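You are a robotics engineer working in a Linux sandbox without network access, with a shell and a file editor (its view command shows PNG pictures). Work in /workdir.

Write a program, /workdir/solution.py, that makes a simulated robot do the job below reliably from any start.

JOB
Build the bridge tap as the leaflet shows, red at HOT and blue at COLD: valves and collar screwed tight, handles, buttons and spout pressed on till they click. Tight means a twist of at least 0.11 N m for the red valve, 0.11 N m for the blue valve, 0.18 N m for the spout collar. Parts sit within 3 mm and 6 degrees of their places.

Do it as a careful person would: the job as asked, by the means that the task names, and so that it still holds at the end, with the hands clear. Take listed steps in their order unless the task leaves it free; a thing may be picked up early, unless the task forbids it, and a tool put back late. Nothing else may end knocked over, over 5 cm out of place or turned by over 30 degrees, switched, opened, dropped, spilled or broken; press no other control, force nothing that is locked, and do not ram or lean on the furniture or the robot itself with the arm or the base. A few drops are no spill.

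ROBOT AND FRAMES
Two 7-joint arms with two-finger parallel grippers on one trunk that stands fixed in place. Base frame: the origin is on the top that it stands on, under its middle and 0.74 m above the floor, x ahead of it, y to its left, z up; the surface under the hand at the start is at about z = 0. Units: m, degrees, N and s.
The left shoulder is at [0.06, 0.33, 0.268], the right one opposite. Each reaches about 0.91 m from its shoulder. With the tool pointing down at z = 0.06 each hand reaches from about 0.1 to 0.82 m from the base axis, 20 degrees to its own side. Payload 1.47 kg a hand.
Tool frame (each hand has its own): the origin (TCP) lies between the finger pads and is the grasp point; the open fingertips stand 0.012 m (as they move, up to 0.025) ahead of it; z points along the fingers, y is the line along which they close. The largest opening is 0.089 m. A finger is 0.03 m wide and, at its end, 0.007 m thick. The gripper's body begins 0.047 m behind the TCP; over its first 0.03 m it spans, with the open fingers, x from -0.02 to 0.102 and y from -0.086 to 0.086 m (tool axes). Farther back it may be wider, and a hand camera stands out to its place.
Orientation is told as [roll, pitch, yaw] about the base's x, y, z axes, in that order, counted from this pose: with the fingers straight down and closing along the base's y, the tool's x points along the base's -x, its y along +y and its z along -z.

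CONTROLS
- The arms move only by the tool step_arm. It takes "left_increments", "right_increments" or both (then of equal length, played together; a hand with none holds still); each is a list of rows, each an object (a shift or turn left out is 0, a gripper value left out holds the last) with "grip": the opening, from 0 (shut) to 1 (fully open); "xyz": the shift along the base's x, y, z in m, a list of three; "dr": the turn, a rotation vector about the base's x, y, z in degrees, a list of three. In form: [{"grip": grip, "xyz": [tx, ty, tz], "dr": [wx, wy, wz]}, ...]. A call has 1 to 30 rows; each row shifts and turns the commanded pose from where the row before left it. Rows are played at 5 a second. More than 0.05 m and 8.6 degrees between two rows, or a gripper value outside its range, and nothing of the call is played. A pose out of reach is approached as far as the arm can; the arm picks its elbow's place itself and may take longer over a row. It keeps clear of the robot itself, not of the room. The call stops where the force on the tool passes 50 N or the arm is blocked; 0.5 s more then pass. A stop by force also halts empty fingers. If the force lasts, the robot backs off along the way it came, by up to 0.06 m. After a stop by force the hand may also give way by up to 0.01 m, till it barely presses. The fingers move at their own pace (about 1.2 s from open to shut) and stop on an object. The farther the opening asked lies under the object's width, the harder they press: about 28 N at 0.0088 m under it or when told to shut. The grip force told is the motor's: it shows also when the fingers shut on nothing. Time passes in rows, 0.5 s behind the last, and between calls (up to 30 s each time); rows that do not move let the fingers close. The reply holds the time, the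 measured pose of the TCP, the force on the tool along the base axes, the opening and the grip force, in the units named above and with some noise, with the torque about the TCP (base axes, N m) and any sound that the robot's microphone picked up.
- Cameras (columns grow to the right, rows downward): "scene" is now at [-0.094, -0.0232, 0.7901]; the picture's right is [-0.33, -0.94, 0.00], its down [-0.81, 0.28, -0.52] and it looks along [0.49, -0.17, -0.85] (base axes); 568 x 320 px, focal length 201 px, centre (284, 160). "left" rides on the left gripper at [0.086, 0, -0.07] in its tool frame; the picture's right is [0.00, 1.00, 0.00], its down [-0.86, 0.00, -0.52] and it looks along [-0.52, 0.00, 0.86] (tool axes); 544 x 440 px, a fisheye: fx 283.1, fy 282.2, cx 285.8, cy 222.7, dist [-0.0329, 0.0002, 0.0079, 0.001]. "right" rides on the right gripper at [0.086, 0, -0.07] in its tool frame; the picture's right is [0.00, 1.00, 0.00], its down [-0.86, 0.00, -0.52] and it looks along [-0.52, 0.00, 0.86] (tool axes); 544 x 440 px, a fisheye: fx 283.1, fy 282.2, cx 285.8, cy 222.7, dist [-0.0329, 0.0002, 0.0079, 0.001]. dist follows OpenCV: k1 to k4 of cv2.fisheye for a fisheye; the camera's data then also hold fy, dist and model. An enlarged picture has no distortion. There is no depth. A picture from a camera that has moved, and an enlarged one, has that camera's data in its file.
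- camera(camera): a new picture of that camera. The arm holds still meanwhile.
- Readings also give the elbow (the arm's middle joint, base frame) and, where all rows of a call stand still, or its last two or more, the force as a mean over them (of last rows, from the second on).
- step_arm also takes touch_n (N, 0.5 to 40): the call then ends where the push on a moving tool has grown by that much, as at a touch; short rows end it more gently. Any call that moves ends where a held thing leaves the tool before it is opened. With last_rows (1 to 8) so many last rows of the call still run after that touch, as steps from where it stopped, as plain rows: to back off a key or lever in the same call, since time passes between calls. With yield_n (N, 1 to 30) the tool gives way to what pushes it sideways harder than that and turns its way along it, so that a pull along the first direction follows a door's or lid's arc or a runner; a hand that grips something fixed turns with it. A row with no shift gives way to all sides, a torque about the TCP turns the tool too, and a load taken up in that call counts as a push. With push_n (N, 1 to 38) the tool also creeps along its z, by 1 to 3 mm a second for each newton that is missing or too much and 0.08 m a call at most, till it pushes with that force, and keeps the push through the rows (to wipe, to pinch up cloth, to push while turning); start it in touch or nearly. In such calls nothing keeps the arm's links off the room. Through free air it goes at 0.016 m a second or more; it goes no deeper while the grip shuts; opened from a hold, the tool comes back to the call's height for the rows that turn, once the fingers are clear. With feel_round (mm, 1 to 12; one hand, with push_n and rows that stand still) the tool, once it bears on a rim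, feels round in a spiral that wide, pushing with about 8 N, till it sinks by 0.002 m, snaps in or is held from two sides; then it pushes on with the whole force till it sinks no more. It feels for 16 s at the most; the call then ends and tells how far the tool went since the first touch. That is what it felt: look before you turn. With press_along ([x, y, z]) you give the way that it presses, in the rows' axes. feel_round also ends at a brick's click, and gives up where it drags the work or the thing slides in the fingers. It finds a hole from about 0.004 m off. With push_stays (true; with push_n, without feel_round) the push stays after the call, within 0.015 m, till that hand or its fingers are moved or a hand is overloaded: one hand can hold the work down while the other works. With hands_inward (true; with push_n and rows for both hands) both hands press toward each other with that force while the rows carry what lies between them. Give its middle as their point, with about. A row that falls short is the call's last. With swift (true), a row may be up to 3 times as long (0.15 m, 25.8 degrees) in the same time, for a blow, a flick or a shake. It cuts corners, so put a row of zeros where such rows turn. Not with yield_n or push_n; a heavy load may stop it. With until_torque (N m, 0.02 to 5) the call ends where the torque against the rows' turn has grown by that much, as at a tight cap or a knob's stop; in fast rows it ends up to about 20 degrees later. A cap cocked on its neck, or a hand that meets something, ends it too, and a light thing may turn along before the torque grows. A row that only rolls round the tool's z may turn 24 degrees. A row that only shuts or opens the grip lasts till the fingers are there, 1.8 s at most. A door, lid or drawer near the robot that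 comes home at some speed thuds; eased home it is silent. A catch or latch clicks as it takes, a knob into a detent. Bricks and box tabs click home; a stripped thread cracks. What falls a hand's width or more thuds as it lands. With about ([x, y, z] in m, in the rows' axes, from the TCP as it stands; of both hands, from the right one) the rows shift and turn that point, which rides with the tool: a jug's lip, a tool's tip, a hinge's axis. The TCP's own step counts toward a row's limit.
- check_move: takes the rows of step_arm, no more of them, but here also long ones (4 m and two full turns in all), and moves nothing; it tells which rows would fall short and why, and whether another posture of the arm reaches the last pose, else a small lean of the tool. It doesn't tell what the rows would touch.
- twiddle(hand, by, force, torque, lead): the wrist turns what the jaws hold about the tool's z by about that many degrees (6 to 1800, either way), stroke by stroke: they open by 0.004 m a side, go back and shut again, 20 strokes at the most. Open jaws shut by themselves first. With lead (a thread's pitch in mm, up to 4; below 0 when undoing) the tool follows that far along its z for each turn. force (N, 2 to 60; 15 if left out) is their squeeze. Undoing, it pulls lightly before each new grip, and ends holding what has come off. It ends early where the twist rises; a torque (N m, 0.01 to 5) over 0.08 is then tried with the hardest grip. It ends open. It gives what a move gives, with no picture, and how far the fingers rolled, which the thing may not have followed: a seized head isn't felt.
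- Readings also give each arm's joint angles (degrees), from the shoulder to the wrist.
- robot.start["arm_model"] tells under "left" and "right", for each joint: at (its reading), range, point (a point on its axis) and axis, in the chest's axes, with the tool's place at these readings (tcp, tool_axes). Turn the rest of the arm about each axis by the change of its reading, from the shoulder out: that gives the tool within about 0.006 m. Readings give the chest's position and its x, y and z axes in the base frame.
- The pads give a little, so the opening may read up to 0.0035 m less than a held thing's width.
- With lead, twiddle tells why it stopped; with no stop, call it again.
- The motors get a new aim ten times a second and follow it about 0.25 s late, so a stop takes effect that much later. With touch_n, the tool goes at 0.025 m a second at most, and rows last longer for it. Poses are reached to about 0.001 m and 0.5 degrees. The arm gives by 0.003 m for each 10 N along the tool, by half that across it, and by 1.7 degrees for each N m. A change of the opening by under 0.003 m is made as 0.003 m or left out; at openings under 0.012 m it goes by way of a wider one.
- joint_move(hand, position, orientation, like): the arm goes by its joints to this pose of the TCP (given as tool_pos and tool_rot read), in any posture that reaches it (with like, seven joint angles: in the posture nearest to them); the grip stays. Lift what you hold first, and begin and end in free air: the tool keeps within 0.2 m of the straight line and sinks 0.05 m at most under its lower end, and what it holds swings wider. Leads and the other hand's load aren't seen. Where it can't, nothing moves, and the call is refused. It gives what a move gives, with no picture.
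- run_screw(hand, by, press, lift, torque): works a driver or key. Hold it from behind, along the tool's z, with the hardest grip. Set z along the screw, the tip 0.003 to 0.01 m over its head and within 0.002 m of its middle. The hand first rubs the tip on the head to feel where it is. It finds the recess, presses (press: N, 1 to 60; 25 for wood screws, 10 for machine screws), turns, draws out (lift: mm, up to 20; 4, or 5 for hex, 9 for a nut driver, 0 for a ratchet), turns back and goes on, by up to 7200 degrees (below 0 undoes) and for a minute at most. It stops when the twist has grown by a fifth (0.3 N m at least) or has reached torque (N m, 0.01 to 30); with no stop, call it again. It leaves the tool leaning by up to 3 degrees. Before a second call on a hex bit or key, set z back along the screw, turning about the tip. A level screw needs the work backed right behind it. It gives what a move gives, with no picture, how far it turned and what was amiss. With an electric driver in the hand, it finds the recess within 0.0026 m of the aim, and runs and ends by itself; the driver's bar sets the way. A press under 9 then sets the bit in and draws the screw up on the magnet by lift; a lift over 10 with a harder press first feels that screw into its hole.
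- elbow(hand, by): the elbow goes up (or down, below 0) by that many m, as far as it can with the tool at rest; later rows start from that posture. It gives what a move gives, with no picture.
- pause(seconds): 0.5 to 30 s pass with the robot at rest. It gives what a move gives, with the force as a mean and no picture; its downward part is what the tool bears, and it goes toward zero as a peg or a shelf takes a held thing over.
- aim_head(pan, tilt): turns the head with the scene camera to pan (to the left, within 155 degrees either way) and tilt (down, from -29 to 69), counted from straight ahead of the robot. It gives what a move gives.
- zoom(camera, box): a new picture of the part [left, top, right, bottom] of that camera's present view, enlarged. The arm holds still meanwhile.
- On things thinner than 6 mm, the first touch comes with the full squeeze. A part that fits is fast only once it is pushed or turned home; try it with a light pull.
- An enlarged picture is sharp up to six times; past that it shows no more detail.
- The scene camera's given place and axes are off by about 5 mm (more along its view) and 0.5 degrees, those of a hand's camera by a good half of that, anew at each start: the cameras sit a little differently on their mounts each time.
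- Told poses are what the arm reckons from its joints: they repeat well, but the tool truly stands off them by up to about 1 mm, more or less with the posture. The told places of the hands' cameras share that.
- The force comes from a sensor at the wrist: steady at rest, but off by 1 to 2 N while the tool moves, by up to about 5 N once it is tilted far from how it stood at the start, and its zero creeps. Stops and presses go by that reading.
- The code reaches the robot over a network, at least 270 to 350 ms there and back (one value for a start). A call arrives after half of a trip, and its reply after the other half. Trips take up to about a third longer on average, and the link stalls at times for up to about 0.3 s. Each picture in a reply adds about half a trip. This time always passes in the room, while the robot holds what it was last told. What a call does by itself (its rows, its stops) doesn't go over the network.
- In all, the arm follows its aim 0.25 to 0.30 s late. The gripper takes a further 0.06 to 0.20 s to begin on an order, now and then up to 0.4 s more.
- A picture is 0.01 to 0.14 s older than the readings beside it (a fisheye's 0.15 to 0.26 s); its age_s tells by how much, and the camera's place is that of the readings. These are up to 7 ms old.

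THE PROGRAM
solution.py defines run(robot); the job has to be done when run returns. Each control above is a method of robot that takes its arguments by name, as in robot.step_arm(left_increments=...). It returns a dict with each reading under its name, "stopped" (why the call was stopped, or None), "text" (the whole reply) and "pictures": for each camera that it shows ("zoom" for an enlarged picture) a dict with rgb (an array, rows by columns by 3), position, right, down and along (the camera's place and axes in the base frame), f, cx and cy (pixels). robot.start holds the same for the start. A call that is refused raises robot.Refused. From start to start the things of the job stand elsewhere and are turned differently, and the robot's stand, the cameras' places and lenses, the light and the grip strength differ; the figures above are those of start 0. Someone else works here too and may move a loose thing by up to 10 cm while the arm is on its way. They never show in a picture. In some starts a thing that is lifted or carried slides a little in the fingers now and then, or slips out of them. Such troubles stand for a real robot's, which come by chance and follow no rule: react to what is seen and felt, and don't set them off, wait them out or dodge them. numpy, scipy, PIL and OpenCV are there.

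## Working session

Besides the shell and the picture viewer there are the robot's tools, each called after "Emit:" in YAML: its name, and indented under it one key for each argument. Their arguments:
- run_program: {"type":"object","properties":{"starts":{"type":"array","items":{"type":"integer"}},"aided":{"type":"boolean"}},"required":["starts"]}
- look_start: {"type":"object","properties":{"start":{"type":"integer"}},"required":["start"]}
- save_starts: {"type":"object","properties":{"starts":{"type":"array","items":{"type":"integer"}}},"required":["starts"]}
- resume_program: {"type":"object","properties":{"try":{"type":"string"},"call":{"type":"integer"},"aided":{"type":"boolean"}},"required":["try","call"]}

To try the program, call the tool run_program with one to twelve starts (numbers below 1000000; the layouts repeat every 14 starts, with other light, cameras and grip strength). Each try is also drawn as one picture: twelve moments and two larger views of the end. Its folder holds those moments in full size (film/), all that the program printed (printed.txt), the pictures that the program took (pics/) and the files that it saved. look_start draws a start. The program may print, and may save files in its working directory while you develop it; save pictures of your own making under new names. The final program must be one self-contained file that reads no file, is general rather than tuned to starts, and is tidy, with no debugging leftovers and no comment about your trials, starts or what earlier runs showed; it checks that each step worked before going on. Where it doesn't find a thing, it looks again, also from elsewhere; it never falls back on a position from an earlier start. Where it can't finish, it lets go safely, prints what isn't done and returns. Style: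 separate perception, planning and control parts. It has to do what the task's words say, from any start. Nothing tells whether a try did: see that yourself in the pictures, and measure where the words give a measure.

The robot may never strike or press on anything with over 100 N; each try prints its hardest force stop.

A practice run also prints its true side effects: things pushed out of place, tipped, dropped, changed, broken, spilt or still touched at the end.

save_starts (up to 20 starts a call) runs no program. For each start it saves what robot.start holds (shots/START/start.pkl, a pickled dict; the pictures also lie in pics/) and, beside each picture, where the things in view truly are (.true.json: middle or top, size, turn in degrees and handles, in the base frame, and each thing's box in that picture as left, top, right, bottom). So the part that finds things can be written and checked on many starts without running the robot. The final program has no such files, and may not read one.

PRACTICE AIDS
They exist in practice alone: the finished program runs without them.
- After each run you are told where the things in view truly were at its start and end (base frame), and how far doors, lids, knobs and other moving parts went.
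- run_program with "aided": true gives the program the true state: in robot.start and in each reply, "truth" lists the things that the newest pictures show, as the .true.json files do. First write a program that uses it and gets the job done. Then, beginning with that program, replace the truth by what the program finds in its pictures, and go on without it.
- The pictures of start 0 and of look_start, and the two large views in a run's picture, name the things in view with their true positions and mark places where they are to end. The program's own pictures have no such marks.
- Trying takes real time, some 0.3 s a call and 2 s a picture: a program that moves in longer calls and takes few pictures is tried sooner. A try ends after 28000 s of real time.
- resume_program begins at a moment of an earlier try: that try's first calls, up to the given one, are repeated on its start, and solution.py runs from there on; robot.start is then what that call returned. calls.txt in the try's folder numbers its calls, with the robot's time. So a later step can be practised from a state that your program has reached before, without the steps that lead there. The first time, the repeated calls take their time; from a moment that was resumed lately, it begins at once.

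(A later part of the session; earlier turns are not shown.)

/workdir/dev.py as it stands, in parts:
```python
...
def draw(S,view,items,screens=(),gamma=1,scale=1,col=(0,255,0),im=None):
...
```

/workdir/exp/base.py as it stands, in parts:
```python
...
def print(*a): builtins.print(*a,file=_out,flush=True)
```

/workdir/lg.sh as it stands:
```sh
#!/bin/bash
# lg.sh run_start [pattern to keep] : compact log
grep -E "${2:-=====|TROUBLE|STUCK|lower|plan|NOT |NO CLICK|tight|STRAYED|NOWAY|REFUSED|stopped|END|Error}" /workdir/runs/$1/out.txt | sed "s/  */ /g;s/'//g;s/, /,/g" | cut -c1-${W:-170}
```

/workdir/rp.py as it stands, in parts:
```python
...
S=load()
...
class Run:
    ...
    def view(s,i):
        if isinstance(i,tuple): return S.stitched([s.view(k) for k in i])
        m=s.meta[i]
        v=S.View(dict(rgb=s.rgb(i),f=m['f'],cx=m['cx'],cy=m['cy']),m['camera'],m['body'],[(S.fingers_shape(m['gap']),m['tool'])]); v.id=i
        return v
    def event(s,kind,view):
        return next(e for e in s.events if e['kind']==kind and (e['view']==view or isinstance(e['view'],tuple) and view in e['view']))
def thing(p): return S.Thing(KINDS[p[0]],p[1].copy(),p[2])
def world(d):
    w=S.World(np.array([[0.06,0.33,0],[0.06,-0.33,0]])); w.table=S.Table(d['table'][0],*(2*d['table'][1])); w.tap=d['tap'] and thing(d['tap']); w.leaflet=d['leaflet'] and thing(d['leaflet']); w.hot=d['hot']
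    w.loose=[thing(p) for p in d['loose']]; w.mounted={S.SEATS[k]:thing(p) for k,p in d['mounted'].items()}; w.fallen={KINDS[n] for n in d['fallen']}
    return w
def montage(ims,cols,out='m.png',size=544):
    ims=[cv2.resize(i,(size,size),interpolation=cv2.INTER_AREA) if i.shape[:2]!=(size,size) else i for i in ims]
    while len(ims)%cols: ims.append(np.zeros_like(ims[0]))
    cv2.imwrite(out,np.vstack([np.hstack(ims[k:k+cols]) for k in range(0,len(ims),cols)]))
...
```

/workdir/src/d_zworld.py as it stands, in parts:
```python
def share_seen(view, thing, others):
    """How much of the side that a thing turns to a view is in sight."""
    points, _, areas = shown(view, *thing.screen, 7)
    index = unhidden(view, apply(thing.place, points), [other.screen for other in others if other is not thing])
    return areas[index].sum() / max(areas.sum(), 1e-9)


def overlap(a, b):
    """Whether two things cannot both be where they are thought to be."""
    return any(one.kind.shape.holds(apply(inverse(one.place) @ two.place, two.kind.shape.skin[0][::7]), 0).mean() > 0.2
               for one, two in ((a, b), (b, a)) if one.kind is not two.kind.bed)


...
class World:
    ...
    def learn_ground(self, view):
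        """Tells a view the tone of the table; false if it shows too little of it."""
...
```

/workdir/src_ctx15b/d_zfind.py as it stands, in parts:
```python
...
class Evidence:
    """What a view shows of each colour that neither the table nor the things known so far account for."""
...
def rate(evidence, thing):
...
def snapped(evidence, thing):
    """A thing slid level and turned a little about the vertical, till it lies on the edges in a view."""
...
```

```bash
cd /workdir; for s in 0 1 2 5; do echo "--- $s"; W=150 ./lg.sh 062_start$s "=====|TROUBLE|INJECT|SETUP|OFF THE|GIVE UP|LOCATED|NO PLAN|DRAG|stopped|Error|NOT " | head -70; done
```

```text
--- 0
 87.8 ===== red index button at HOT
 124.2 SETUP the red index button did not come between the fingers as it should
 124.2 TROUBLE the red index button did not come between the fingers as it should [_run,fetch,pick] call 62
 130.6 ===== nylon bush
 208.2 INJECT board [402.0 -314.0 54.2] 0.012
 246.9 LOCATED tilt 0 truth ([406.0 -307.0 43.0],[-0.1 0.4 1.0],0)
 292.6 OFF THE BOARD nylon bush
 292.6 ===== red valve at HOT
 385.1 INJECT board [324.0 -231.9 79.6] 0.004
 401.5 LOCATED tilt 62 truth ([390.0 -183.0 23.0],[-0.6 0.6 0.5],61)
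 457.0 OFF THE BOARD red valve
 457.0 ===== spout collar
 528.9 INJECT board [390.9 -297.7 57.8] 0.004
 573.1 LOCATED tilt 0 truth ([388.0 -313.0 43.0],[-0.3 1.2 0.8],0)
 621.3 TROUBLE the right hand met something [_run,fetch,pick,creep] call 296
 657.9 LOCATED tilt 0 truth ([388.0 -313.0 43.0],[-0.1 1.3 0.8],0)
 712.6 stopped 331 stopped in row 6 (right hand): the force on the tool passed its limit at 50 N (the readings are from after the stop); the commanded
 723.4 OFF THE BOARD spout collar
 723.4 ===== blue index button at COLD
 777.1 INJECT board [399.9 -314.6 83.0] 0.045
 825.4 LOCATED tilt 48 truth ([340.0 -287.0 39.0],[-0.8 0.8 0.8],48)
 825.4 NO PLAN [340.8 -287.8 38.2] 151.2s
 825.4 DRAG [340.8 -287.8 38.2]
 825.4 TROUBLE the blue index button cannot be reached [_run,fetch,drag] call 396
 893.7 LOCATED tilt 48 truth ([340.0 -287.0 39.0],[-0.3 2.9 0.8],48)
 893.7 NO PLAN [340.3 -289.9 38.2] 147.5s
 893.7 DRAG [340.3 -289.9 38.2]
 893.7 TROUBLE the blue index button cannot be reached [_run,fetch,drag] call 415
 961.7 LOCATED tilt 48 truth ([340.0 -287.0 39.0],[0.1 -0.4 0.8],48)
 961.7 NO PLAN [339.9 -286.6 38.2] 138.5s
 961.7 DRAG [339.9 -286.6 38.2]
 961.7 TROUBLE the blue index button cannot be reached [_run,fetch,drag] call 435
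 996.1 GIVE UP blue index button
 996.1 ===== blue valve at COLD
1029.8 SETUP no spot
1029.8 TROUBLE no spot [_run] call 451
--- 1
 73.9 ===== red index button at HOT
 150.8 INJECT board [195.5 -76.3 62.6] 0.025
 202.0 LOCATED tilt 48 truth ([143.0 -49.0 9.0],[0.7 0.3 0.3],48)
 237.7 NOT AS PLANNED [0.9 1.6 0.0][3.9 -1.8 4.8]
 289.4 NOT AS PLANNED [0.6 -1.2 0.0][-2.5 1.1 -3.0]
 369.6 OFF THE BOARD red index button
 369.6 ===== nylon bush
 429.2 INJECT board [189.1 -109.9 51.7] 0.004
 527.9 LOCATED tilt 0 truth ([199.0 -117.0 43.0],[0.4 -0.6 1.0],0)
 591.1 OFF THE BOARD nylon bush
 591.1 ===== red valve at HOT
 656.9 SETUP the red valve did not come between the fingers as it should
 656.9 TROUBLE the red valve did not come between the fingers as it should [_run,fetch,pick] call 289
 666.1 ===== spout collar
 709.7 stopped 313 stopped in row 5 (left hand): the held thing left the tool; the commanded pose is now the measured one
 709.7 SETUP the spout collar slipped out of the fingers
 709.7 TROUBLE the spout collar slipped out of the fingers [_run,fetch,pick,glide,move,play,checked] call 313
 713.4 ===== blue index button at COLD
 772.7 INJECT board [261.5 -107.8 49.6] 0.012
 815.9 LOCATED tilt 90 truth ([276.0 -109.0 39.0],[1.8 -0.0 0.3],92)
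 845.3 TROUBLE the blue index button cannot be set down as it is held [_run,put_down,carry] call 378
 896.6 LOCATED tilt 0 truth ([455.0 -303.0 8.0],[0.1 -1.3 0.3],0)
 943.9 OFF THE BOARD blue index button
 943.9 ===== blue valve at COLD
1007.3 INJECT board [267.0 -87.7 69.0] 0.012
1024.2 LOCATED tilt 91 truth ([247.0 -103.0 42.0],[1.6 0.3 0.4],90)
1024.2 NO PLAN [245.4 -103.3 41.6] 42.1s
1024.2 DRAG [245.4 -103.3 41.6]
1024.2 TROUBLE the blue valve cannot be reached [_run,fetch,drag] call 472
1062.4 LOCATED tilt 91 truth ([247.0 -103.0 42.0],[1.7 0.4 0.4],90)
1062.4 NO PLAN [245.3 -103.4 41.6] 45.3s
1062.4 DRAG [245.3 -103.4 41.6]
1062.4 TROUBLE the blue valve cannot be reached [_run,fetch,drag] call 478
1100.8 LOCATED tilt 92 truth ([247.0 -103.0 42.0],[1.8 0.4 0.5],90)
1100.8 NO PLAN [245.2 -103.4 41.5] 44.7s
1100.8 DRAG [245.2 -103.4 41.5]
1100.8 TROUBLE the blue valve cannot be reached [_run,fetch,drag] call 484
1135.1 GIVE UP blue valve
--- 2
 101.3 ===== red index button at HOT
 134.3 SETUP no spot
 134.3 TROUBLE no spot [_run] call 71
 159.6 ===== nylon bush
 196.9 SETUP no spot
 196.9 TROUBLE no spot [_run] call 102
 220.2 ===== red valve at HOT
 295.0 INJECT board [199.0 -229.1 84.4] 0.025
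 387.0 TROUBLE the red valve was not found [_run,fetch,locate] call 199
 484.6 TROUBLE the red valve was not found [_run,fetch,locate] call 246
 512.3 LOCATED tilt 91 truth ([238.0 -205.0 42.0],[-0.3 -0.3 0.3],90)
 512.3 NO PLAN [238.3 -204.7 41.7] 37.5s
 512.3 DRAG [238.3 -204.7 41.7]
 512.3 TROUBLE the red valve cannot be reached [_run,fetch,drag] call 257
 546.6 GIVE UP red valve
 546.6 ===== spout collar
 597.8 INJECT board [265.8 -242.8 54.1] 0.012
 630.2 LOCATED tilt 0 truth ([266.0 -243.0 43.0],[-0.2 -1.3 0.8],0)
 692.9 OFF THE BOARD spout collar
 692.9 ===== blue index button at COLD
 726.4 SETUP no spot
 726.4 TROUBLE no spot [_run] call 348
 751.7 ===== blue valve at COLD
 801.6 SETUP no spot
 801.6 TROUBLE no spot [_run] call 384
 809.7 stopped 388 stopped (right hand): the held thing left the tool; the commanded pose is now the measured one
--- 5
 92.9 ===== red index button at HOT
 154.8 INJECT board [270.4 -132.5 62.4] 0.025
 186.7 LOCATED tilt 90 truth ([257.0 -131.0 40.0],[-0.0 -0.1 1.3],90)
 224.0 NOT THERE
 260.3 LOCATED tilt 90 truth ([257.0 -131.0 40.0],[0.9 0.2 1.3],90)
 307.9 NOT THERE
 341.3 LOCATED tilt 90 truth ([257.0 -131.0 40.0],[-0.6 0.0 1.3],90)
 378.3 NOT THERE
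 416.5 LOCATED tilt 90 truth ([257.0 -131.0 40.0],[-0.6 0.1 1.3],90)
 452.8 NOT THERE
 481.3 LOCATED tilt 90 truth ([257.0 -131.0 40.0],[0.1 -0.2 1.3],90)
 517.4 NOT THERE
 542.6 LOCATED tilt 90 truth ([257.0 -131.0 40.0],[0.4 -0.5 1.3],90)
 580.0 NOT THERE
 613.6 LOCATED tilt 90 truth ([257.0 -131.0 40.0],[0.2 -0.1 1.3],90)
 650.2 NOT THERE
 686.9 LOCATED tilt 90 truth ([257.0 -131.0 40.0],[0.8 0.2 1.3],90)
 735.6 NOT THERE
 735.6 TROUBLE not picked [_run,fetch] call 299
 775.6 LOCATED tilt 90 truth ([257.0 -131.0 40.0],[-0.8 -0.0 1.3],90)
 814.4 NOT THERE
 845.2 LOCATED tilt 90 truth ([257.0 -131.0 40.0],[-1.1 -0.3 1.3],90)
 881.3 NOT THERE
 918.1 LOCATED tilt 90 truth ([257.0 -131.0 40.0],[-1.3 -0.3 1.3],90)
 955.6 NOT THERE
 998.8 LOCATED tilt 90 truth ([257.0 -131.0 40.0],[0.0 0.4 1.3],90)
1045.7 NOT THERE
1072.5 LOCATED tilt 90 truth ([257.0 -131.0 40.0],[-0.7 -0.0 1.3],90)
1109.4 NOT THERE
1147.7 LOCATED tilt 90 truth ([257.0 -131.0 40.0],[-1.0 -0.3 1.3],90)
1183.8 NOT THERE
1221.5 LOCATED tilt 90 truth ([257.0 -131.0 40.0],[-0.5 -0.0 1.3],90)
1257.7 NOT THERE
1287.2 LOCATED tilt 90 truth ([257.0 -131.0 40.0],[0.1 -0.1 1.3],90)
1325.0 NOT THERE
1325.0 TROUBLE not picked [_run,fetch] call 517
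1359.8 LOCATED tilt 90 truth ([257.0 -131.0 40.0],[0.4 -0.8 1.3],90)
1397.0 NOT THERE
1426.2 LOCATED tilt 90 truth ([257.0 -131.0 40.0],[0.4 -0.1 1.3],90)
1463.5 NOT THERE
1489.3 LOCATED tilt 90 truth ([257.0 -131.0 40.0],[0.2 0.2 1.3],90)
1526.7 NOT THERE
1567.4 LOCATED tilt 90 truth ([257.0 -131.0 40.0],[0.2 0.0 1.3],90)
1609.4 NOT THERE
1639.0 LOCATED tilt 90 truth ([257.0 -131.0 40.0],[-0.1 0.5 1.3],90)
1676.1 NOT THERE
1704.2 LOCATED tilt 90 truth ([257.0 -131.0 40.0],[-0.0 -0.2 1.3],90)
1741.4 NOT THERE
1773.0 LOCATED tilt 90 truth ([257.0 -131.0 40.0],[0.1 -0.2 1.3],90)
1809.2 NOT THERE
1854.0 LOCATED tilt 90 truth ([257.0 -131.0 40.0],[0.1 0.1 1.3],90)
1901.2 NOT THERE
1901.2 TROUBLE not picked [_run,fetch] call 725
1911.2 GIVE UP red index button
1911.2 ===== nylon bush
1974.5 INJECT board [265.4 -190.8 52.0] 0.004
2007.6 LOCATED tilt 180 truth ([308.0 -216.0 13.0],[0.4 0.0 0.5],180)
2072.0 OFF THE BOARD nylon bush
2072.0 ===== red valve at HOT
2181.4 INJECT board [261.3 -183.9 67.3] 0.004
2202.5 LOCATED tilt 0 truth ([262.0 -184.0 63.0],[0.2 0.4 0.5],0)
2276.7 OFF THE BOARD red valve
2276.7 ===== spout collar
2339.9 INJECT board [268.8 -163.3 103.4] 0.004
2381.8 LOCATED tilt 90 truth ([340.0 -195.0 21.0],[0.9 0.1 0.1],90)
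2429.3 OFF THE BOARD spout collar
2429.3 ===== blue index button at COLD
2502.3 INJECT board [195.0 -172.4 62.9] 0.025
2544.9 LOCATED tilt 180 truth ([205.0 -134.0 38.0],[-0.3 0.7 0.7],180)
2582.0 NOT THERE
```

```bash
cd /workdir; cat src/h_control.py | sed -n 1,245p; cat rp.py | head -50
```

```text
# ======================================================================
# CONTROL
# ======================================================================

FULL_GAP = 0.0888
SIDEWAYS_GIVE = np.array([0.0002, 0.0002, 0.0])


def camera_pose(picture):
    return pose(picture["position"], axes_from(picture["along"], picture["right"]))


class Link:
    """The line to the robot; it keeps the newest readings and counts the parts heard to click on and not pop off."""

    def __init__(self, robot):
        self.robot, self.readings, self.clicks = robot, dict(robot.start), 0
        self.hands = [Hand(self, side) for side in HANDS]

    def call(self, name, **arguments):
        try:
            reply = getattr(self.robot, name)(**arguments)
        except self.robot.Refused as refusal:
            raise Refusal(f"{name} was refused: {refusal}") from None
        self.readings.update(reply)
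        heard = str(reply.get("heard"))
        self.clicks += ("snap" in heard or "click" in heard) - ("pop" in heard)
        return reply


class Hand:
    """One arm with its gripper and its camera.

    target is the pose that the tool was last told, and load the thing that it holds, placed in the tool frame.
    """

    def __init__(self, link, side):
        self.link, self.side, self.load = link, side, None
        start = link.robot.start
        self.arm = Arm(start["arm_model"][side], pose(start["chest position"], np.transpose(start["chest axes"])))
        self.lens = start["pictures"][side]
        self.told_mount = inverse(self.tool) @ camera_pose(self.lens)
        self.mount, self.target = self.told_mount, self.tool

    def reading(self, name):
        return np.array(self.link.readings[f"{self.side}_{name}"], float)

    @property
    def tool(self):
        turn = Rotation.from_euler("xyz", self.reading("tool_rot"), degrees=True)
        return pose(self.reading("tool_pos"), turn.as_matrix() @ TOOL_DOWN)

    @property
    def joints(self):
        return self.reading("joint angles")

    @property
    def gap(self):
        return float(self.reading("finger_gap"))

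    @property
    def force(self):
        return self.reading("contact_force")

    @property
    def other(self):
        return next(hand for hand in self.link.hands if hand is not self)

    @property
    def spheres(self):
        return self.arm.spheres(self.joints, self.gap)

    @property
    def held(self):
        """The thing in the fingers, placed in the base frame."""
        return Thing(self.load.kind, self.tool @ self.load.place)

    @property
    def empty(self):
        return self.gap < 0.008

    def checked(self, reply, may_stop=False):
        """Whether a move was stopped; it is trouble if it may not be, or if the load is lost."""
        if self.load and (self.empty or "left the tool" in (reply["stopped"] or "")):
            raise Trouble(f"the {self.load.kind.name} slipped out of the fingers")
        if reply["stopped"] and not may_stop:
            raise Trouble(f"the {self.side} arm was stopped: {reply['stopped']}")
        return bool(reply["stopped"])

    def play(self, rows, **options):
        """Plays rows; true if one of the options ended them."""
        return self.checked(self.link.call("step_arm", **{f"{self.side}_increments": rows}, **options), bool(options))

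    def move(self, step, count=1, rest=0, **options):
        """Moves the tool by a step, as nudged takes it, in so many rows and then rests for some more."""
        row = {"xyz": (step[:3] / count).tolist(), "dr": np.degrees(step[3:] / count).tolist()}
        way = nudged(self.target, np.outer(np.linspace(0, 1, 400), step))
        self.target = way[-1]
        stopped = self.play([row] * count + [{}] * rest, **options)
        if stopped:
            self.target = way[np.linalg.norm((way - self.tool) * (0.1, 0.1, 0.1, 1), axis=(1, 2)).argmin()]
        return stopped

    def glide(self, goal, stride=0.02, **options):
        """Moves the tool straight to a pose."""
        lag = difference(self.target, self.tool)
        if np.linalg.norm(lag[:3]) > 0.005 or np.linalg.norm(lag[3:]) > np.radians(4):
            self.target = self.tool
        step = difference(goal, self.target)
        count = max(np.linalg.norm(step[:3]) / stride, np.degrees(np.linalg.norm(step[3:])) / 8)
        return self.move(step, int(np.clip(np.ceil(count), 1, 28)), **options)

    def creep(self, goal, leeway=0.0):
        """Moves the tool gently to a pose; nothing should be in its way, unless within a leeway of that pose."""
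        met = self.glide(goal, 0.005, touch_n=7)
        miss = np.linalg.norm((self.tool - goal)[:3, 3])
        if met and miss > leeway:
            raise Trouble(f"the {self.side} hand met something")
        if met:
            self.shift((backed(self.tool, 0.001) - self.target)[:3, 3])
        elif miss > 0.003:
            self.arm.balked.append(goal)
            raise Trouble(f"the {self.side} hand fell short")

    def shift(self, shift):
        self.move(np.r_[shift, 0, 0, 0], rest=2)

    def relieve(self):
        """Takes the strain off the tool, by telling it to be where it is."""
        if np.linalg.norm((self.tool - self.target)[:3, 3]) > 0.0012:
            self.shift((self.tool - self.target)[:3, 3])

    def lower(self, depth, slack):
        """Lowers the tool gently, giving way sideways where its load rubs; true if it got within slack of the depth."""
        zero, floor, heights, touched = self.force, self.tool[2, 3] - depth, [], False
        while self.tool[2, 3] > floor + 0.0012 and (len(heights) < 9 or heights[-9] - heights[-1] > 0.0015):
            force = self.force - zero
            if touched or np.linalg.norm(force) > 2:
                self.shift(force * SIDEWAYS_GIVE - UP * np.clip((8 - force[2]) * 0.0004, -0.001, 0.0022))
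                touched = False
            else:
                touched = self.glide(raised(self.target, floor - OVERSHOOT - self.target[2, 3]), 0.003, touch_n=3)
            heights.append(self.tool[2, 3])
        return self.tool[2, 3] < floor + slack

    def grip(self, gap, rest=0):
        self.play([{"grip": float(np.clip(gap / FULL_GAP, 0, 1))}] + [{}] * rest)

    def let_go(self, gap):
        """Eases the grip, so that the load settles, then opens and withdraws; gives the thing as it was let go."""
        self.relieve()
        thing, self.load = self.held, None
        for opening in (self.gap, self.gap + 0.003, gap):
            self.grip(opening, rest=1)
        self.creep(backed(self.target, 0.025))
        self.glide(backed(self.target, thing.kind.standoff - 0.025))
        return thing

    def swing(self, posture):
        """Goes by the joints to a posture; false if the arm took quite another one."""
        goal = self.arm.tool([posture])[0]
        with warnings.catch_warnings():
            warnings.simplefilter("ignore")
            turn = Rotation.from_matrix(goal[:3, :3] @ TOOL_DOWN).as_euler("xyz", degrees=True)
        reply = self.link.call("joint_move", hand=self.side, position=goal[:3, 3].tolist(),
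                               orientation=turn.tolist(), like=[float(q) for q in posture])
        self.target = goal
        self.checked(reply)
        return np.linalg.norm(self.spheres - self.arm.spheres(posture, self.gap), axis=1).max() < 0.07

    def follow(self, route, hop):
        """Follows a route in hops so short that the joints go straight; false if the arm strayed from it."""
        postures = [posture for a, b in zip(route, route[1:])
                    for posture in np.linspace(a, b, 2 + int(np.abs(b - a) @ JOINT_SWEEP / hop))[1:]]
        followed = all(self.swing(posture) for posture in postures)
        self.play([{}])
        return followed

    def press(self, zero):
        """Presses down harder and harder till something clicks or gives way; true if it met anything."""
        clicks, start, hardest = self.link.clicks, self.tool[:3, 3], 0.0
        for _ in range(22):
            force, went = self.force - zero, self.tool[:3, 3] - start
            hardest, drift = max(hardest, force[2]), went * (1, 1, 0)
            gave_way = went[2] < -0.007 or np.linalg.norm(drift) > 0.005
            if self.link.clicks > clicks or np.linalg.norm(force) > 44 or gave_way:
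                break
            self.shift(0.7 * force * SIDEWAYS_GIVE - 0.5 * drift - UP * (0.003 if force[2] < 10 else 0.0015))
        self.relieve()
        return self.link.clicks > clicks or hardest > 8

    def turn(self, degrees, pitch, pace, **options):
        """Turns the tool clockwise about the vertical, following a thread; gives how far it went."""
        count, before = int(np.ceil(abs(degrees) / pace)), heading(self.tool[:3, 0])
        step = np.array([0, 0, -pitch * degrees / 360, 0, 0, -np.radians(degrees)])
        self.move(step, count, 2 * (count == 1), **options)
        return degrees / 2 + wrap(before - heading(self.tool[:3, 0]) - degrees / 2)

    def pixel_of(self, point):
        """Where a point is in the fisheye picture."""
        x, y, z = apply(inverse(self.tool @ self.mount), point)
        off = np.arctan2(np.hypot(x, y), z)
        bent = off * (1 + sum(k * off ** (2 * n + 2) for n, k in enumerate(self.lens["dist"])))
        return np.array([self.lens["cx"], self.lens["cy"]]) + self.lens["f"] * bent * unit([x, y])

    def picture(self, centre, half):
        """An enlarged picture of a square of the fisheye picture."""
        centre = np.clip(centre, half, np.array(self.lens["rgb"].shape[1::-1]) - half)
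        box = [int(v) for v in np.r_[centre - half, centre + half]]
        return self.link.call("zoom", camera=self.side, box=box)["pictures"]["zoom"]

    def zoom(self, centre, half):
        picture = self.picture(centre, half)
        tool, own = camera_pose(picture) @ inverse(self.told_mount), self.spheres
        own = own[np.linalg.norm(own[:, :3] - apply(tool, (0, 0, 0.01)), axis=1) > 0.04 + 0.3 * self.gap]
        return View(picture, tool @ self.mount, np.vstack([own, self.other.spheres]),
                    [(fingers_shape(self.gap), tool)])

    def framing(self, point, radius):
        """The middle and half size of the square that shows what is within a radius of a point."""
        distance = np.linalg.norm(point - (self.tool @ self.mount)[:3, 3])
        return self.pixel_of(point), np.clip(self.lens["f"] * np.arctan(radius / distance), 40, 170)

    def look(self, point, radius):
        return self.zoom(*self.framing(point, radius))

    def look_about(self):
        """A view of most of what the camera can see."""
        centre, half = np.array([self.lens["cx"], self.lens["cy"]]), 0.35 * self.lens["f"]
        return stitched([self.zoom(centre + 0.97 * half * np.array(corner), half)
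                         for corner in itertools.product((-1, 1), (-1, 1))])

    def calibrate(self):
        """Finds where the camera truly sits, from the look of the fingers; true if they were made out."""
        shots = []
        for gap in (FULL_GAP, 0.04, 0.016):
            self.grip(gap)
            self.play([{}])
            shots.append((self.picture(*self.framing(apply(self.tool, (0, 0, 0.005)), 0.03 + gap / 2)), self.gap))
        mount, share = true_mount(self.told_mount, shots)
        if share > 0.7:
            self.mount = mount
        return share > 0.7


"""offline replay of a run's views"""
import glob,pickle,numpy as np,cv2,sys,os,re
from PIL import Image
from dev import *
S=load()
KINDS={k.name:k for k in S.BLOCKS+S.PARTS+(S.TAP,S.LEAFLET)}
class Run:
    def __init__(s,name):
        s.dir=sorted(glob.glob('/workdir/runs/*%s'%name))[-1] if not os.path.isdir('/workdir/runs/'+name) else '/workdir/runs/'+name
        d=pickle.load(open(s.dir+'/log.pkl','rb')); s.meta={v['id']:v for v in d['views']}; s.events=d['events']
        s.pics=sorted(glob.glob(s.dir+'/pics/*_zoom.png'),key=lambda f:int(os.path.basename(f).split('_')[0]))
    def rgb(s,i):
        f=s.dir+'/v%03d.jpg'%i
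        return np.array(Image.open(f if os.path.exists(f) else s.pics[i-1]).convert('RGB'))
    def view(s,i):
        if isinstance(i,tuple): return S.stitched([s.view(k) for k in i])
        m=s.meta[i]
        v=S.View(dict(rgb=s.rgb(i),f=m['f'],cx=m['cx'],cy=m['cy']),m['camera'],m['body'],[(S.fingers_shape(m['gap']),m['tool'])]); v.id=i
        return v
    def event(s,kind,view):
        return next(e for e in s.events if e['kind']==kind and (e['view']==view or isinstance(e['view'],tuple) and view in e['view']))
def thing(p): return S.Thing(KINDS[p[0]],p[1].copy(),p[2])
def world(d):
    w=S.World(np.array([[0.06,0.33,0],[0.06,-0.33,0]])); w.table=S.Table(d['table'][0],*(2*d['table'][1])); w.tap=d['tap'] and thing(d['tap']); w.leaflet=d['leaflet'] and thing(d['leaflet']); w.hot=d['hot']
    w.loose=[thing(p) for p in d['loose']]; w.mounted={S.SEATS[k]:thing(p) for k,p in d['mounted'].items()}; w.fallen={KINDS[n] for n in d['fallen']}
    return w
def montage(ims,cols,out='m.png',size=544):
    ims=[cv2.resize(i,(size,size),interpolation=cv2.INTER_AREA) if i.shape[:2]!=(size,size) else i for i in ims]
    while len(ims)%cols: ims.append(np.zeros_like(ims[0]))
    cv2.imwrite(out,np.vstack([np.hstack(ims[k:k+cols]) for k in range(0,len(ims),cols)]))
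def show(r,i,overlay=True):
    ev=[e for e in r.events if e['view']==i or isinstance(e['view'],tuple) and i in e['view']]
    v=r.view(ev[0]['view'] if ev else i); im=draw(S,v,[],gamma=0.8); held=[]
    for e in ev if overlay else []:
        if e['kind']=='held':
            t,sh=S.in_fingers(v,thing(e['thing']),v.screens[0][1]); held=[t.screen]; draw(S,v,[t.screen],col=(255,255,0),im=im)
        if e['kind']=='align':
            w=world(e['world']); seat=S.SEATS[e['seat']]; sc=[(seat.kind.shape,p) for p in e['screens']]
            z,_=w.align(v,seat,sc); bb=[(t.kind.shape,S.raised(t.place,z)) for t in w.built]; draw(S,v,bb,bb+sc,im=im)
        if e['kind']=='on_seat':
            w=world(e['world']); t=w.on_seat(v,S.SEATS[e['seat']],e['rise']); draw(S,v,[t.screen] if t else [],[x.screen for x in w.built],col=(255,0,255),im=im)
        if e['kind']=='update':
            w=world(e['world']); draw(S,v,[t.screen for t in w.loose],col=(0,0,255),im=im); won=w.update(v); draw(S,v,[t.screen for t in won+w.fixed],im=im)
    cv2.putText(im,str(i),(5,20),0,0.7,(0,255,255),2)
    return im
if __name__=='__main__':
    a=sys.argv[1:]; plain='-p' in a; a=[x for x in a if x!='-p']; ims=[]
    for x in a:
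        if not x.isdigit(): r=Run(x)
        else: ims.append(show(r,int(x),not plain))
```

```bash
cd /workdir; sed -n 1,75p src/f_plan.py; grep -n "NOT THERE" -B3 runs/062_start5/out.txt | head -14;  grep -n "NOT THERE" -B3 runs/062_start5/out.txt | tail -8; grep -n "met something" -B6 -A14 runs/062_start0/out.txt | cut -c1-200
```

```text
class Space:
    """The free space of one arm while the other stands still. Clearances are net of safety margins.

    Elbow and hand stay above floor, for as long as it is not known what stands on the table.
    """

    def __init__(self, arm, other, blocks, gap, load=None, floor=-1.0):
        feet = [(pose(arm.shoulder * (1, side, 0)) @ place, half, corner)
                for side in (-1, 1) for place, half, corner in FOOT_ZONE.blocks]
        self.arm, self.obstacles, self.other, self.floor = arm, Obstacles(blocks + MAST.blocks + feet), other, floor
        self.gap, self.hand = gap, hand_cover(gap) if load is None else np.vstack([hand_cover(gap), load])
        self.hand_margin = np.where(self.hand[:, 2] > -0.035, 0.001, 0.004)
        self.link = np.r_[arm.link, np.full(len(self.hand), 7)]
        self.cover = np.vstack([arm.cover, np.c_[apply(arm.home, self.hand[:, :3]), self.hand[:, 3]]])
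        self.margin = np.r_[np.full(len(arm.link), 0.01), self.hand_margin]
        self.bulky = (self.cover[:, 3] > 0.009) | (np.arange(len(self.link)) % 4 == 0)

    def hand_clearance(self, tools):
        """The clearance of the gripper alone at these tool poses."""
        fixed, rooms = np.vstack([self.other, self.arm.cover[self.arm.link == 0]]), []
        for batch in np.array_split(tools, 1 + len(tools) // BATCH):
            spheres = carried(self.hand, batch)
            rooms.append(np.minimum((self.obstacles.clearance(spheres) - self.hand_margin).min(1),
                                    between(spheres[:, self.bulky[len(self.arm.link):]], fixed) - OWN_MARGIN))
        return np.concatenate(rooms)

    def within_reach(self, tools):
        """Which tool poses are not too far from the shoulder, nor like one that the arm has balked at."""
        good = np.linalg.norm(tools[..., :3, 3] - 0.25 * tools[..., :3, 2] - self.arm.shoulder, axis=-1) < 0.76
        for T in self.arm.balked:
            good &= np.linalg.norm((tools - T) * (0.04, 0.04, 0.04, 1), axis=(-2, -1)) > 0.02
        return good

    def clearance(self, Q):
        """The clearance of the whole arm in these postures."""
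        if len(Q) > BATCH:
            return np.concatenate([self.clearance(Q[k:k + BATCH]) for k in range(0, len(Q), BATCH)])
        spheres = place_cover(self.arm.frames(Q), self.cover, self.link)
        moving = self.link >= 2
        least = (self.obstacles.clearance(spheres[:, moving]) - self.margin[moving]).min(1)
        least = np.minimum(least, between(spheres[:, moving & self.bulky], self.other) - OWN_MARGIN)
        least = np.minimum(least, (spheres[..., 2] - spheres[..., 3])[:, self.link >= 3].min(1) - self.floor)
        for outer, inner in ((7, (0, 1, 2, 3, 4)), (6, (0, 1, 2)), (5, (0, 1)), (4, (0,))):
            a, b = spheres[:, (self.link == outer) & self.bulky], spheres[:, np.isin(self.link, inner)]
            least = np.minimum(least, between(a, b) - (OWN_MARGIN if outer >= 6 else 0.005))
        return least

    def narrowest(self, a, b, floor):
        """The least clearance on the joints' straight way between two postures, or one that is under a floor."""
        way, least = np.linspace(a, b, 2 + int(np.abs(b - a) @ JOINT_SWEEP / 0.02)), np.inf
        for k in range(min(3, len(way))):
            if least >= floor:
                least = min(least, self.clearance(way[k::3]).min())
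        return least

    def stepping_stones(self, start, goal):
        """Postures that are likely to help on a way: both ends lifted or drawn back, and poised ones between them."""
        ends, stones = np.array([start, goal]), []
        for end, T in zip(ends, self.arm.tool(ends)):
            inward = unit((self.arm.shoulder - T[:3, 3]) * (1, 1, 0))
            shifts = [UP * (height - T[2, 3]) for height in (0.15, 0.25, 0.35, 0.45) if height > T[2, 3]]
            shifts += [UP * 0.05, -0.05 * T[:3, 2], 0.1 * (UP - T[:3, 2]), 0.08 * (UP + inward)]
            postures, reached = self.arm.solve(np.array([shifted(T, shift) for shift in shifts]), [end] * len(shifts))
            stones += list(postures[reached])
        hubs = self.arm.poised(np.linspace(self.arm.bearing(start), self.arm.bearing(goal), 5))
        hubs[..., 6] = np.linspace(start[6], goal[6], 5)
        return np.vstack([*stones, *hubs, np.linspace(start, goal, 5)[1:-1]])

    def route(self, start, goal, rng):
        """Postures from start to goal between which the joints can go straight, or None.

        The way is the shortest through a net of postures. Till the net holds one, it is widened at random
        and less clearance is asked for.
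        """
        nodes, new, tested = np.array([start, goal]), self.stepping_stones(start, goal), {}
20- 186.7  LOCATED tilt 90 truth ('[257.0 -131.0 40.0]', '[-0.0 -0.1 1.3]', 90)
21- 186.7  plan [257.0 -130.9 38.7] tilt 90 right RELAY>90 cost 1.9 gap 29.2 lean 8/97 72.9s
22- 224.0  reconsider [31] red index button tilt 90 -> None 0.5s
23: 224.0  NOT THERE
--
27- 260.3  LOCATED tilt 90 truth ('[257.0 -131.0 40.0]', '[0.9 0.2 1.3]', 90)
28- 260.3  plan [256.1 -131.2 38.7] tilt 90 left RELAY>90 cost 2.3 gap 29.2 lean 8/97 79.2s
29- 307.9  reconsider [36] red index button tilt 90 -> None 0.4s
30: 307.9  NOT THERE
--
34- 341.3  LOCATED tilt 90 truth ('[257.0 -131.0 40.0]', '[-0.6 0.0 1.3]', 90)
35- 341.3  plan [257.6 -131.0 38.7] tilt 90 left RELAY>90 cost 2.1 gap 29.2 lean 8/97 84.8s
36- 378.3  reconsider [42] red index button tilt 90 -> None 0.4s
37: 378.3  NOT THERE
427-4507.8  plan [204.4 -133.8 37.3] tilt 180 left RELAY>180 cost 2.4 gap 25.4 lean 8/173 102.2s
428-4559.6  reconsider [328] blue index button tilt 180 -> None 0.3s
429:4559.6  NOT THERE
--
433-4596.3  LOCATED tilt 180 truth ('[205.0 -134.0 38.0]', '[-0.0 0.5 0.7]', 180)
434-4596.3  plan [205.0 -134.5 37.3] tilt 180 left RELAY>180 cost 2.0 gap 25.4 lean 8/173 81.0s
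435-4631.2  reconsider [333] blue index button tilt 180 -> None 0.2s
436:4631.2  NOT THERE
69- 544.0  view 44 2.9s valve shroud 1.76, spout collar 1.74, nylon bush 1.78 | missing 
70- 573.1  reconsider [45, 46] spout collar tilt 0 -> ('tilt 0', '[388.3 -314.2 42.1]', '1.50') 6.8s
71- 573.1  LOCATED tilt 0 truth ('[388.0 -313.0 43.0]', '[-0.3 1.2 0.8]', 0)
72- 573.1  plan [388.3 -314.2 42.1] tilt 0 right RELAY>0 cost 2.5 gap 48.8 lean 15/15 115.4s
73- 616.2  reconsider [47] spout collar tilt 0 -> ('tilt 0', '[387.7 -314.3 42.1]', '1.50') 0.5s
74- 616.2  again [-0.6 -0.0 0.0][0.0 0.0 0.0]
75: 621.3 TROUBLE the right hand met something ['_run', 'fetch', 'pick', 'creep'] call 296
76- 636.0  view 48 2.9s valve shroud 1.73, spout collar 1.74, nylon bush 1.77 | missing 
77- 657.9  reconsider [49, 50] spout collar tilt 0 -> ('tilt 0', '[388.1 -314.3 42.1]', '1.50') 5.9s
78- 657.9  LOCATED tilt 0 truth ('[388.0 -313.0 43.0]', '[-0.1 1.3 0.8]', 0)
79- 657.9  plan [388.1 -314.3 42.1] tilt 0 right RELAY>0 cost 2.2 gap 48.8 lean 22/22 95.9s
80- 696.2  reconsider [51] spout collar tilt 0 -> ('tilt 0', '[388.7 -314.3 42.1]', '1.50') 0.5s
81- 696.2  again [0.6 -0.1 0.0][0.0 0.0 -0.0]
82- 705.1   held 52 [-2.3 0.1 -6.7][-0.2 12.8 0.1] 0.50
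83- 705.1  picked gap 0.0403 25.9
84- 709.0   held 53 [8.5 0.0 -3.1][-0.1 44.7 0.1] 0.58
85- 712.6    stopped 331 stopped in row 6 (right hand): the force on the tool passed its limit at 50 N (the readings are from after the stop); the commanded pose is now the measured one
86- 713.6  let go [412.2 -208.2 45.1] tilt 8 lowest 29.8
87- 723.4 OFF THE BOARD spout collar
88- 723.4 ===== blue index button at COLD
89- 733.2  view 54 2.3s spout collar 1.66, red valve 1.64, blue valve 1.64, blue button 1.80, red button 1.76 | missing 
```

```bash
cd /workdir; export OMP_NUM_THREADS=1 OPENBLAS_NUM_THREADS=1; cat > t79.py <<'E'
from rp import *
r=Run(sys.argv[1]); ims=[]
for i in map(int,sys.argv[2:]):
    e=r.event('reconsider',i); w=world(e['world']); th=thing(e['thing']); v=r.view(i)
    ims.append(draw(S,v,[th.screen],[t.screen for t in w.fixed],gamma=0.8)); w.learn_ground(v)
    w.loose=[o for o in w.loose if o.kind is not th.kind or not S.overlap(o,th)]
    ev=S.Evidence(v,w.table,w.things)
    print(i,'share seen %.2f'%S.share_seen(v,th,w.things),S.rate(ev,th),S.rate(ev,S.snapped(ev,th)))
montage(ims,3,size=420)
E
python3 t79.py 062_start5 31 36 42 328 333; python3 rp.py 062_start0 51 52 53; cp m.png m1.png; python3 t79.py 062_start5 31 36 42 328 333 >/dev/null; grep -n "^32[0-9] \|^33[0-3] \|^29[3-7] " runs/062_start0/moves.txt | cut -c1-330
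```

```text
31 share seen 0.00 Rating(seen=0.0, colour=0.0, edges=0.0, clear=0.0, news=0.0, area=0.0) Rating(seen=0.0, colour=0.0, edges=0.0, clear=0.0, news=0.0, area=0.0)
36 share seen 0.00 Rating(seen=0.0, colour=0.0, edges=0.0, clear=0.0, news=0.0, area=0.0) Rating(seen=0.0, colour=0.0, edges=0.0, clear=0.0, news=0.0, area=0.0)
42 share seen 0.02 Rating(seen=np.float64(0.036239143253253656), colour=np.float64(0.8552876987788646), edges=np.float64(0.5535026060133738), clear=np.float64(1.0), news=np.float64(0.0), area=np.float64(1.048444057704189e-05)) Rating(seen=np.float64(0.041715509814822624), colour=np.float64(0.525122447739641), edges=np.float64(0.6646389887035735), clear=np.float64(1.0), news=np.float64(0.0), area=np.float64(1.1953572120069079e-05))
328 share seen 0.00 Rating(seen=0.0, colour=0.0, edges=0.0, clear=0.0, news=0.0, area=0.0) Rating(seen=0.0, colour=0.0, edges=0.0, clear=0.0, news=0.0, area=0.0)
333 share seen 0.00 Rating(seen=0.0, colour=0.0, edges=0.0, clear=0.0, news=0.0, area=0.0) Rating(seen=0.0, colour=0.0, edges=0.0, clear=0.0, news=0.0, area=0.0)
244:293 616.2 step r (1, {'grip': 0.5495})  | [0.3995, -0.2943, 0.1095] [0.2, 14.9, 60.0] lag [-0.2 0.3 0.2][0.2 0.1 -0.1] F [0.3, -0.1, 0.5] M [0.03, 0.06, -0.04] 0.0487 0.0 [  3.  -6.   9. 144. -12.  53. 140.]  
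245:295 618.3 step r (1, {'xyz': [-0.0006, -0.0, 0.0], 'dr': [-0.0, 0.0, 0.0]})  | [0.3995, -0.2943, 0.1095] [0.2, 14.9, 60.0] lag [0.5 0.3 0.2][0.2 0.1 -0.1] F [0.1, 0.0, 0.4] M [0.03, 0.04, -0.04] 0.0487 0.0 [  3.  -6.   9. 144. -12.  53. 140.]  
246:296 621.3 step r (10, {'xyz': [-0.0003, -0.0006, -0.005], 'dr': [-0.0, 0.0, -0.0]}) {'touch_n': 7} | [0.3966, -0.3, 0.0653] [0.3, 15.0, 60.0] lag [0.8 0.3 5.6][0.1 0.3 -0.1] F [0.0, -0.1, 1.5] M [0.03, 0.06, -0.04] 0.0487 0.0 [  2.  -0.   8. 146. -16.  45. 143.]  stopped in row 10 (right hand): the force on the tool changed 
247:297 623.2 step l (5, {})  | [0.3337, 0.2815, 0.3999] [0.1, 2.1, 169.8] lag [-0.2 -0.2 -0.2][-0.1 -0.1 -0.2] F [-0.4, 0.0, 0.7] M [0.01, -0.06, 0.0] 0.0165 0.0 [ 10. -38.  -0. 122.   0.  94.  -0.]  
267:320 694.7 step r (1, {})  | [0.4019, -0.2904, 0.1065] [0.1, -22.4, -120.1] lag [0.0 0.0 -0.1][0.0 -0.1 -0.1] F [0.3, 0.0, 0.4] M [0.04, 0.05, -0.05] 0.0159 0.1 [  8.  -1.   8. 139. -18.  60. -33.]  
268:321 696.2 step r (1, {'grip': 0.5495})  | [0.402, -0.2904, 0.1065] [0.1, -22.4, -120.1] lag [0.1 0.0 -0.1][0.0 -0.1 -0.1] F [0.1, 0.0, 0.5] M [0.03, 0.02, -0.03] 0.0487 0.1 [  8.  -1.   8. 139. -18.  60. -33.]  
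269:323 698.4 step r (1, {'xyz': [0.0006, -0.0001, -0.0], 'dr': [0.0, -0.0, -0.0]})  | [0.4027, -0.2909, 0.1065] [0.1, -22.5, -120.1] lag [0.3 -0.4 -0.1][-0.0 -0.1 -0.1] F [0.1, 0.0, 0.4] M [0.04, 0.02, -0.04] 0.0487 0.1 [  8.  -0.   8. 138. -18.  60. -33.]  
270:324 701.3 step r (10, {'xyz': [-0.0005, -0.0008, -0.0049], 'dr': [-0.0, -0.0, 0.0]}) {'touch_n': 7} | [0.3972, -0.2984, 0.0571] [0.0, -22.5, -120.1] lag [-0.4 0.5 -0.4][-0.0 0.0 -0.1] F [0.2, 0.0, 0.6] M [0.06, 0.03, -0.04] 0.0487 0.2 [  7.   5.   7. 142. -22.  51. -30.]  
271:325 703.3 step r (1, {'grip': 0.0})  | [0.3973, -0.2983, 0.0578] [0.0, -22.4, -120.0] lag [-0.3 0.6 0.3][0.1 -0.0 0.0] F [0.2, -0.3, 0.8] M [0.04, 0.05, -0.04] 0.0415 27.5 [  7.   5.   7. 142. -21.  51. -30.]  
272:326 705.1 step r (5, {'xyz': [0.0, 0.0, 0.01], 'dr': [0.0, 0.0, 0.0]})  | [0.3991, -0.296, 0.1057] [0.4, -21.5, -120.2] lag [1.5 2.9 -1.8][0.7 -0.8 -0.1] F [6.3, 4.8, -10.0] M [0.3, -0.34, -0.1] 0.0403 25.9 [  7.  -2.   8. 140. -18.  58. -34.]  
273:328 707.9 join r [ 22.   1.  10. 142. -30.  47. -50.]  | [0.4047, -0.1893, 0.0833] [0.0, -22.3, -74.9] lag [7.1 109.6 -24.2][0.2 -0.0 45.1] F [0.2, 0.0, -0.3] M [0.06, 0.06, -0.04] 0.0403 25.4 [ 16.   1.  16. 142. -30.  47. -50.]  
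274:329 709.0 step r (1, {})  | [0.4047, -0.1896, 0.0832] [0.0, -22.3, -75.0] lag [-0.0 0.4 -0.1][0.1 0.0 -0.0] F [0.2, -0.2, -0.1] M [0.08, 0.05, -0.04] 0.0403 25.3 [ 16.   1.  16. 142. -30.  47. -50.]  
275:331 712.6 step r (6, {'xyz': [-0.0004, 0.0014, -0.0074], 'dr': [-7.1963, -1.9013, 0.0123]}) {'touch_n': 3} | [0.406, -0.1829, 0.0501] [1.1, -59.4, -76.0] lag [3.5 -1.2 11.1][7.6 1.3 -0.0] F [1.8, -0.7, 1.4] M [0.2, 0.16, -0.17] 0.0403 25.8 [ 37.  28.  13. 124. -52.  81. -20.]  stopped in row 6 (right hand): the force on the 
276:332 713.6 step r (14, {'xyz': [-0.0, 0.0001, -0.0028], 'dr': [-0.5643, -0.1491, 0.001]}) {'touch_n': 2.5} | [0.4053, -0.1828, 0.0499] [0.9, -59.5, -75.7] lag [2.8 -1.1 41.9][7.5 1.4 0.1] F [0.7, -0.1, 0.2] M [0.12, 0.08, -0.09] 0.0403 26.0 [ 37.  29.  13. 124. -52.  81. -20.]  stopped in row 1 (right hand): the force on the 
277:333 715.1 step r (3, {'xyz': [0.0024, 0.0004, 0.0028], 'dr': [0.0, 0.0, 0.0]})  | [0.4072, -0.1824, 0.0528] [0.9, -59.7, -75.7] lag [1.9 0.4 2.9][-0.6 -0.8 0.1] F [0.2, 0.0, -0.3] M [0.08, 0.04, -0.05] 0.0403 25.7 [ 37.  28.  12. 124. -52.  81. -20.]  Traceback (most recent call last):
  File "/workdir/rp.py", line 50, in <module>
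    else: ims.append(show(r,int(x),not plain))
                     ~~~~^^^^^^^^^^^^^^^^^^^^
  File "/workdir/rp.py", line 33, in show
    v=r.view(ev[0]['view'] if ev else i); im=draw(S,v,[],gamma=0.8); held=[]
  File "/workdir/rp.py", line 16, in view
    if isinstance(i,tuple): return S.stitched([s.view(k) for k in i])
                                   ~~~~~~~~~~^^^^^^^^^^^^^^^^^^^^^^^^
  File "/workdir/src/c_vision.py", line 134, in stitched
    if (here & filled).any():
        ~~~~~^~~~~~~~
ValueError: operands could not be broadcast together with shapes (544,544) (0,0) 
```

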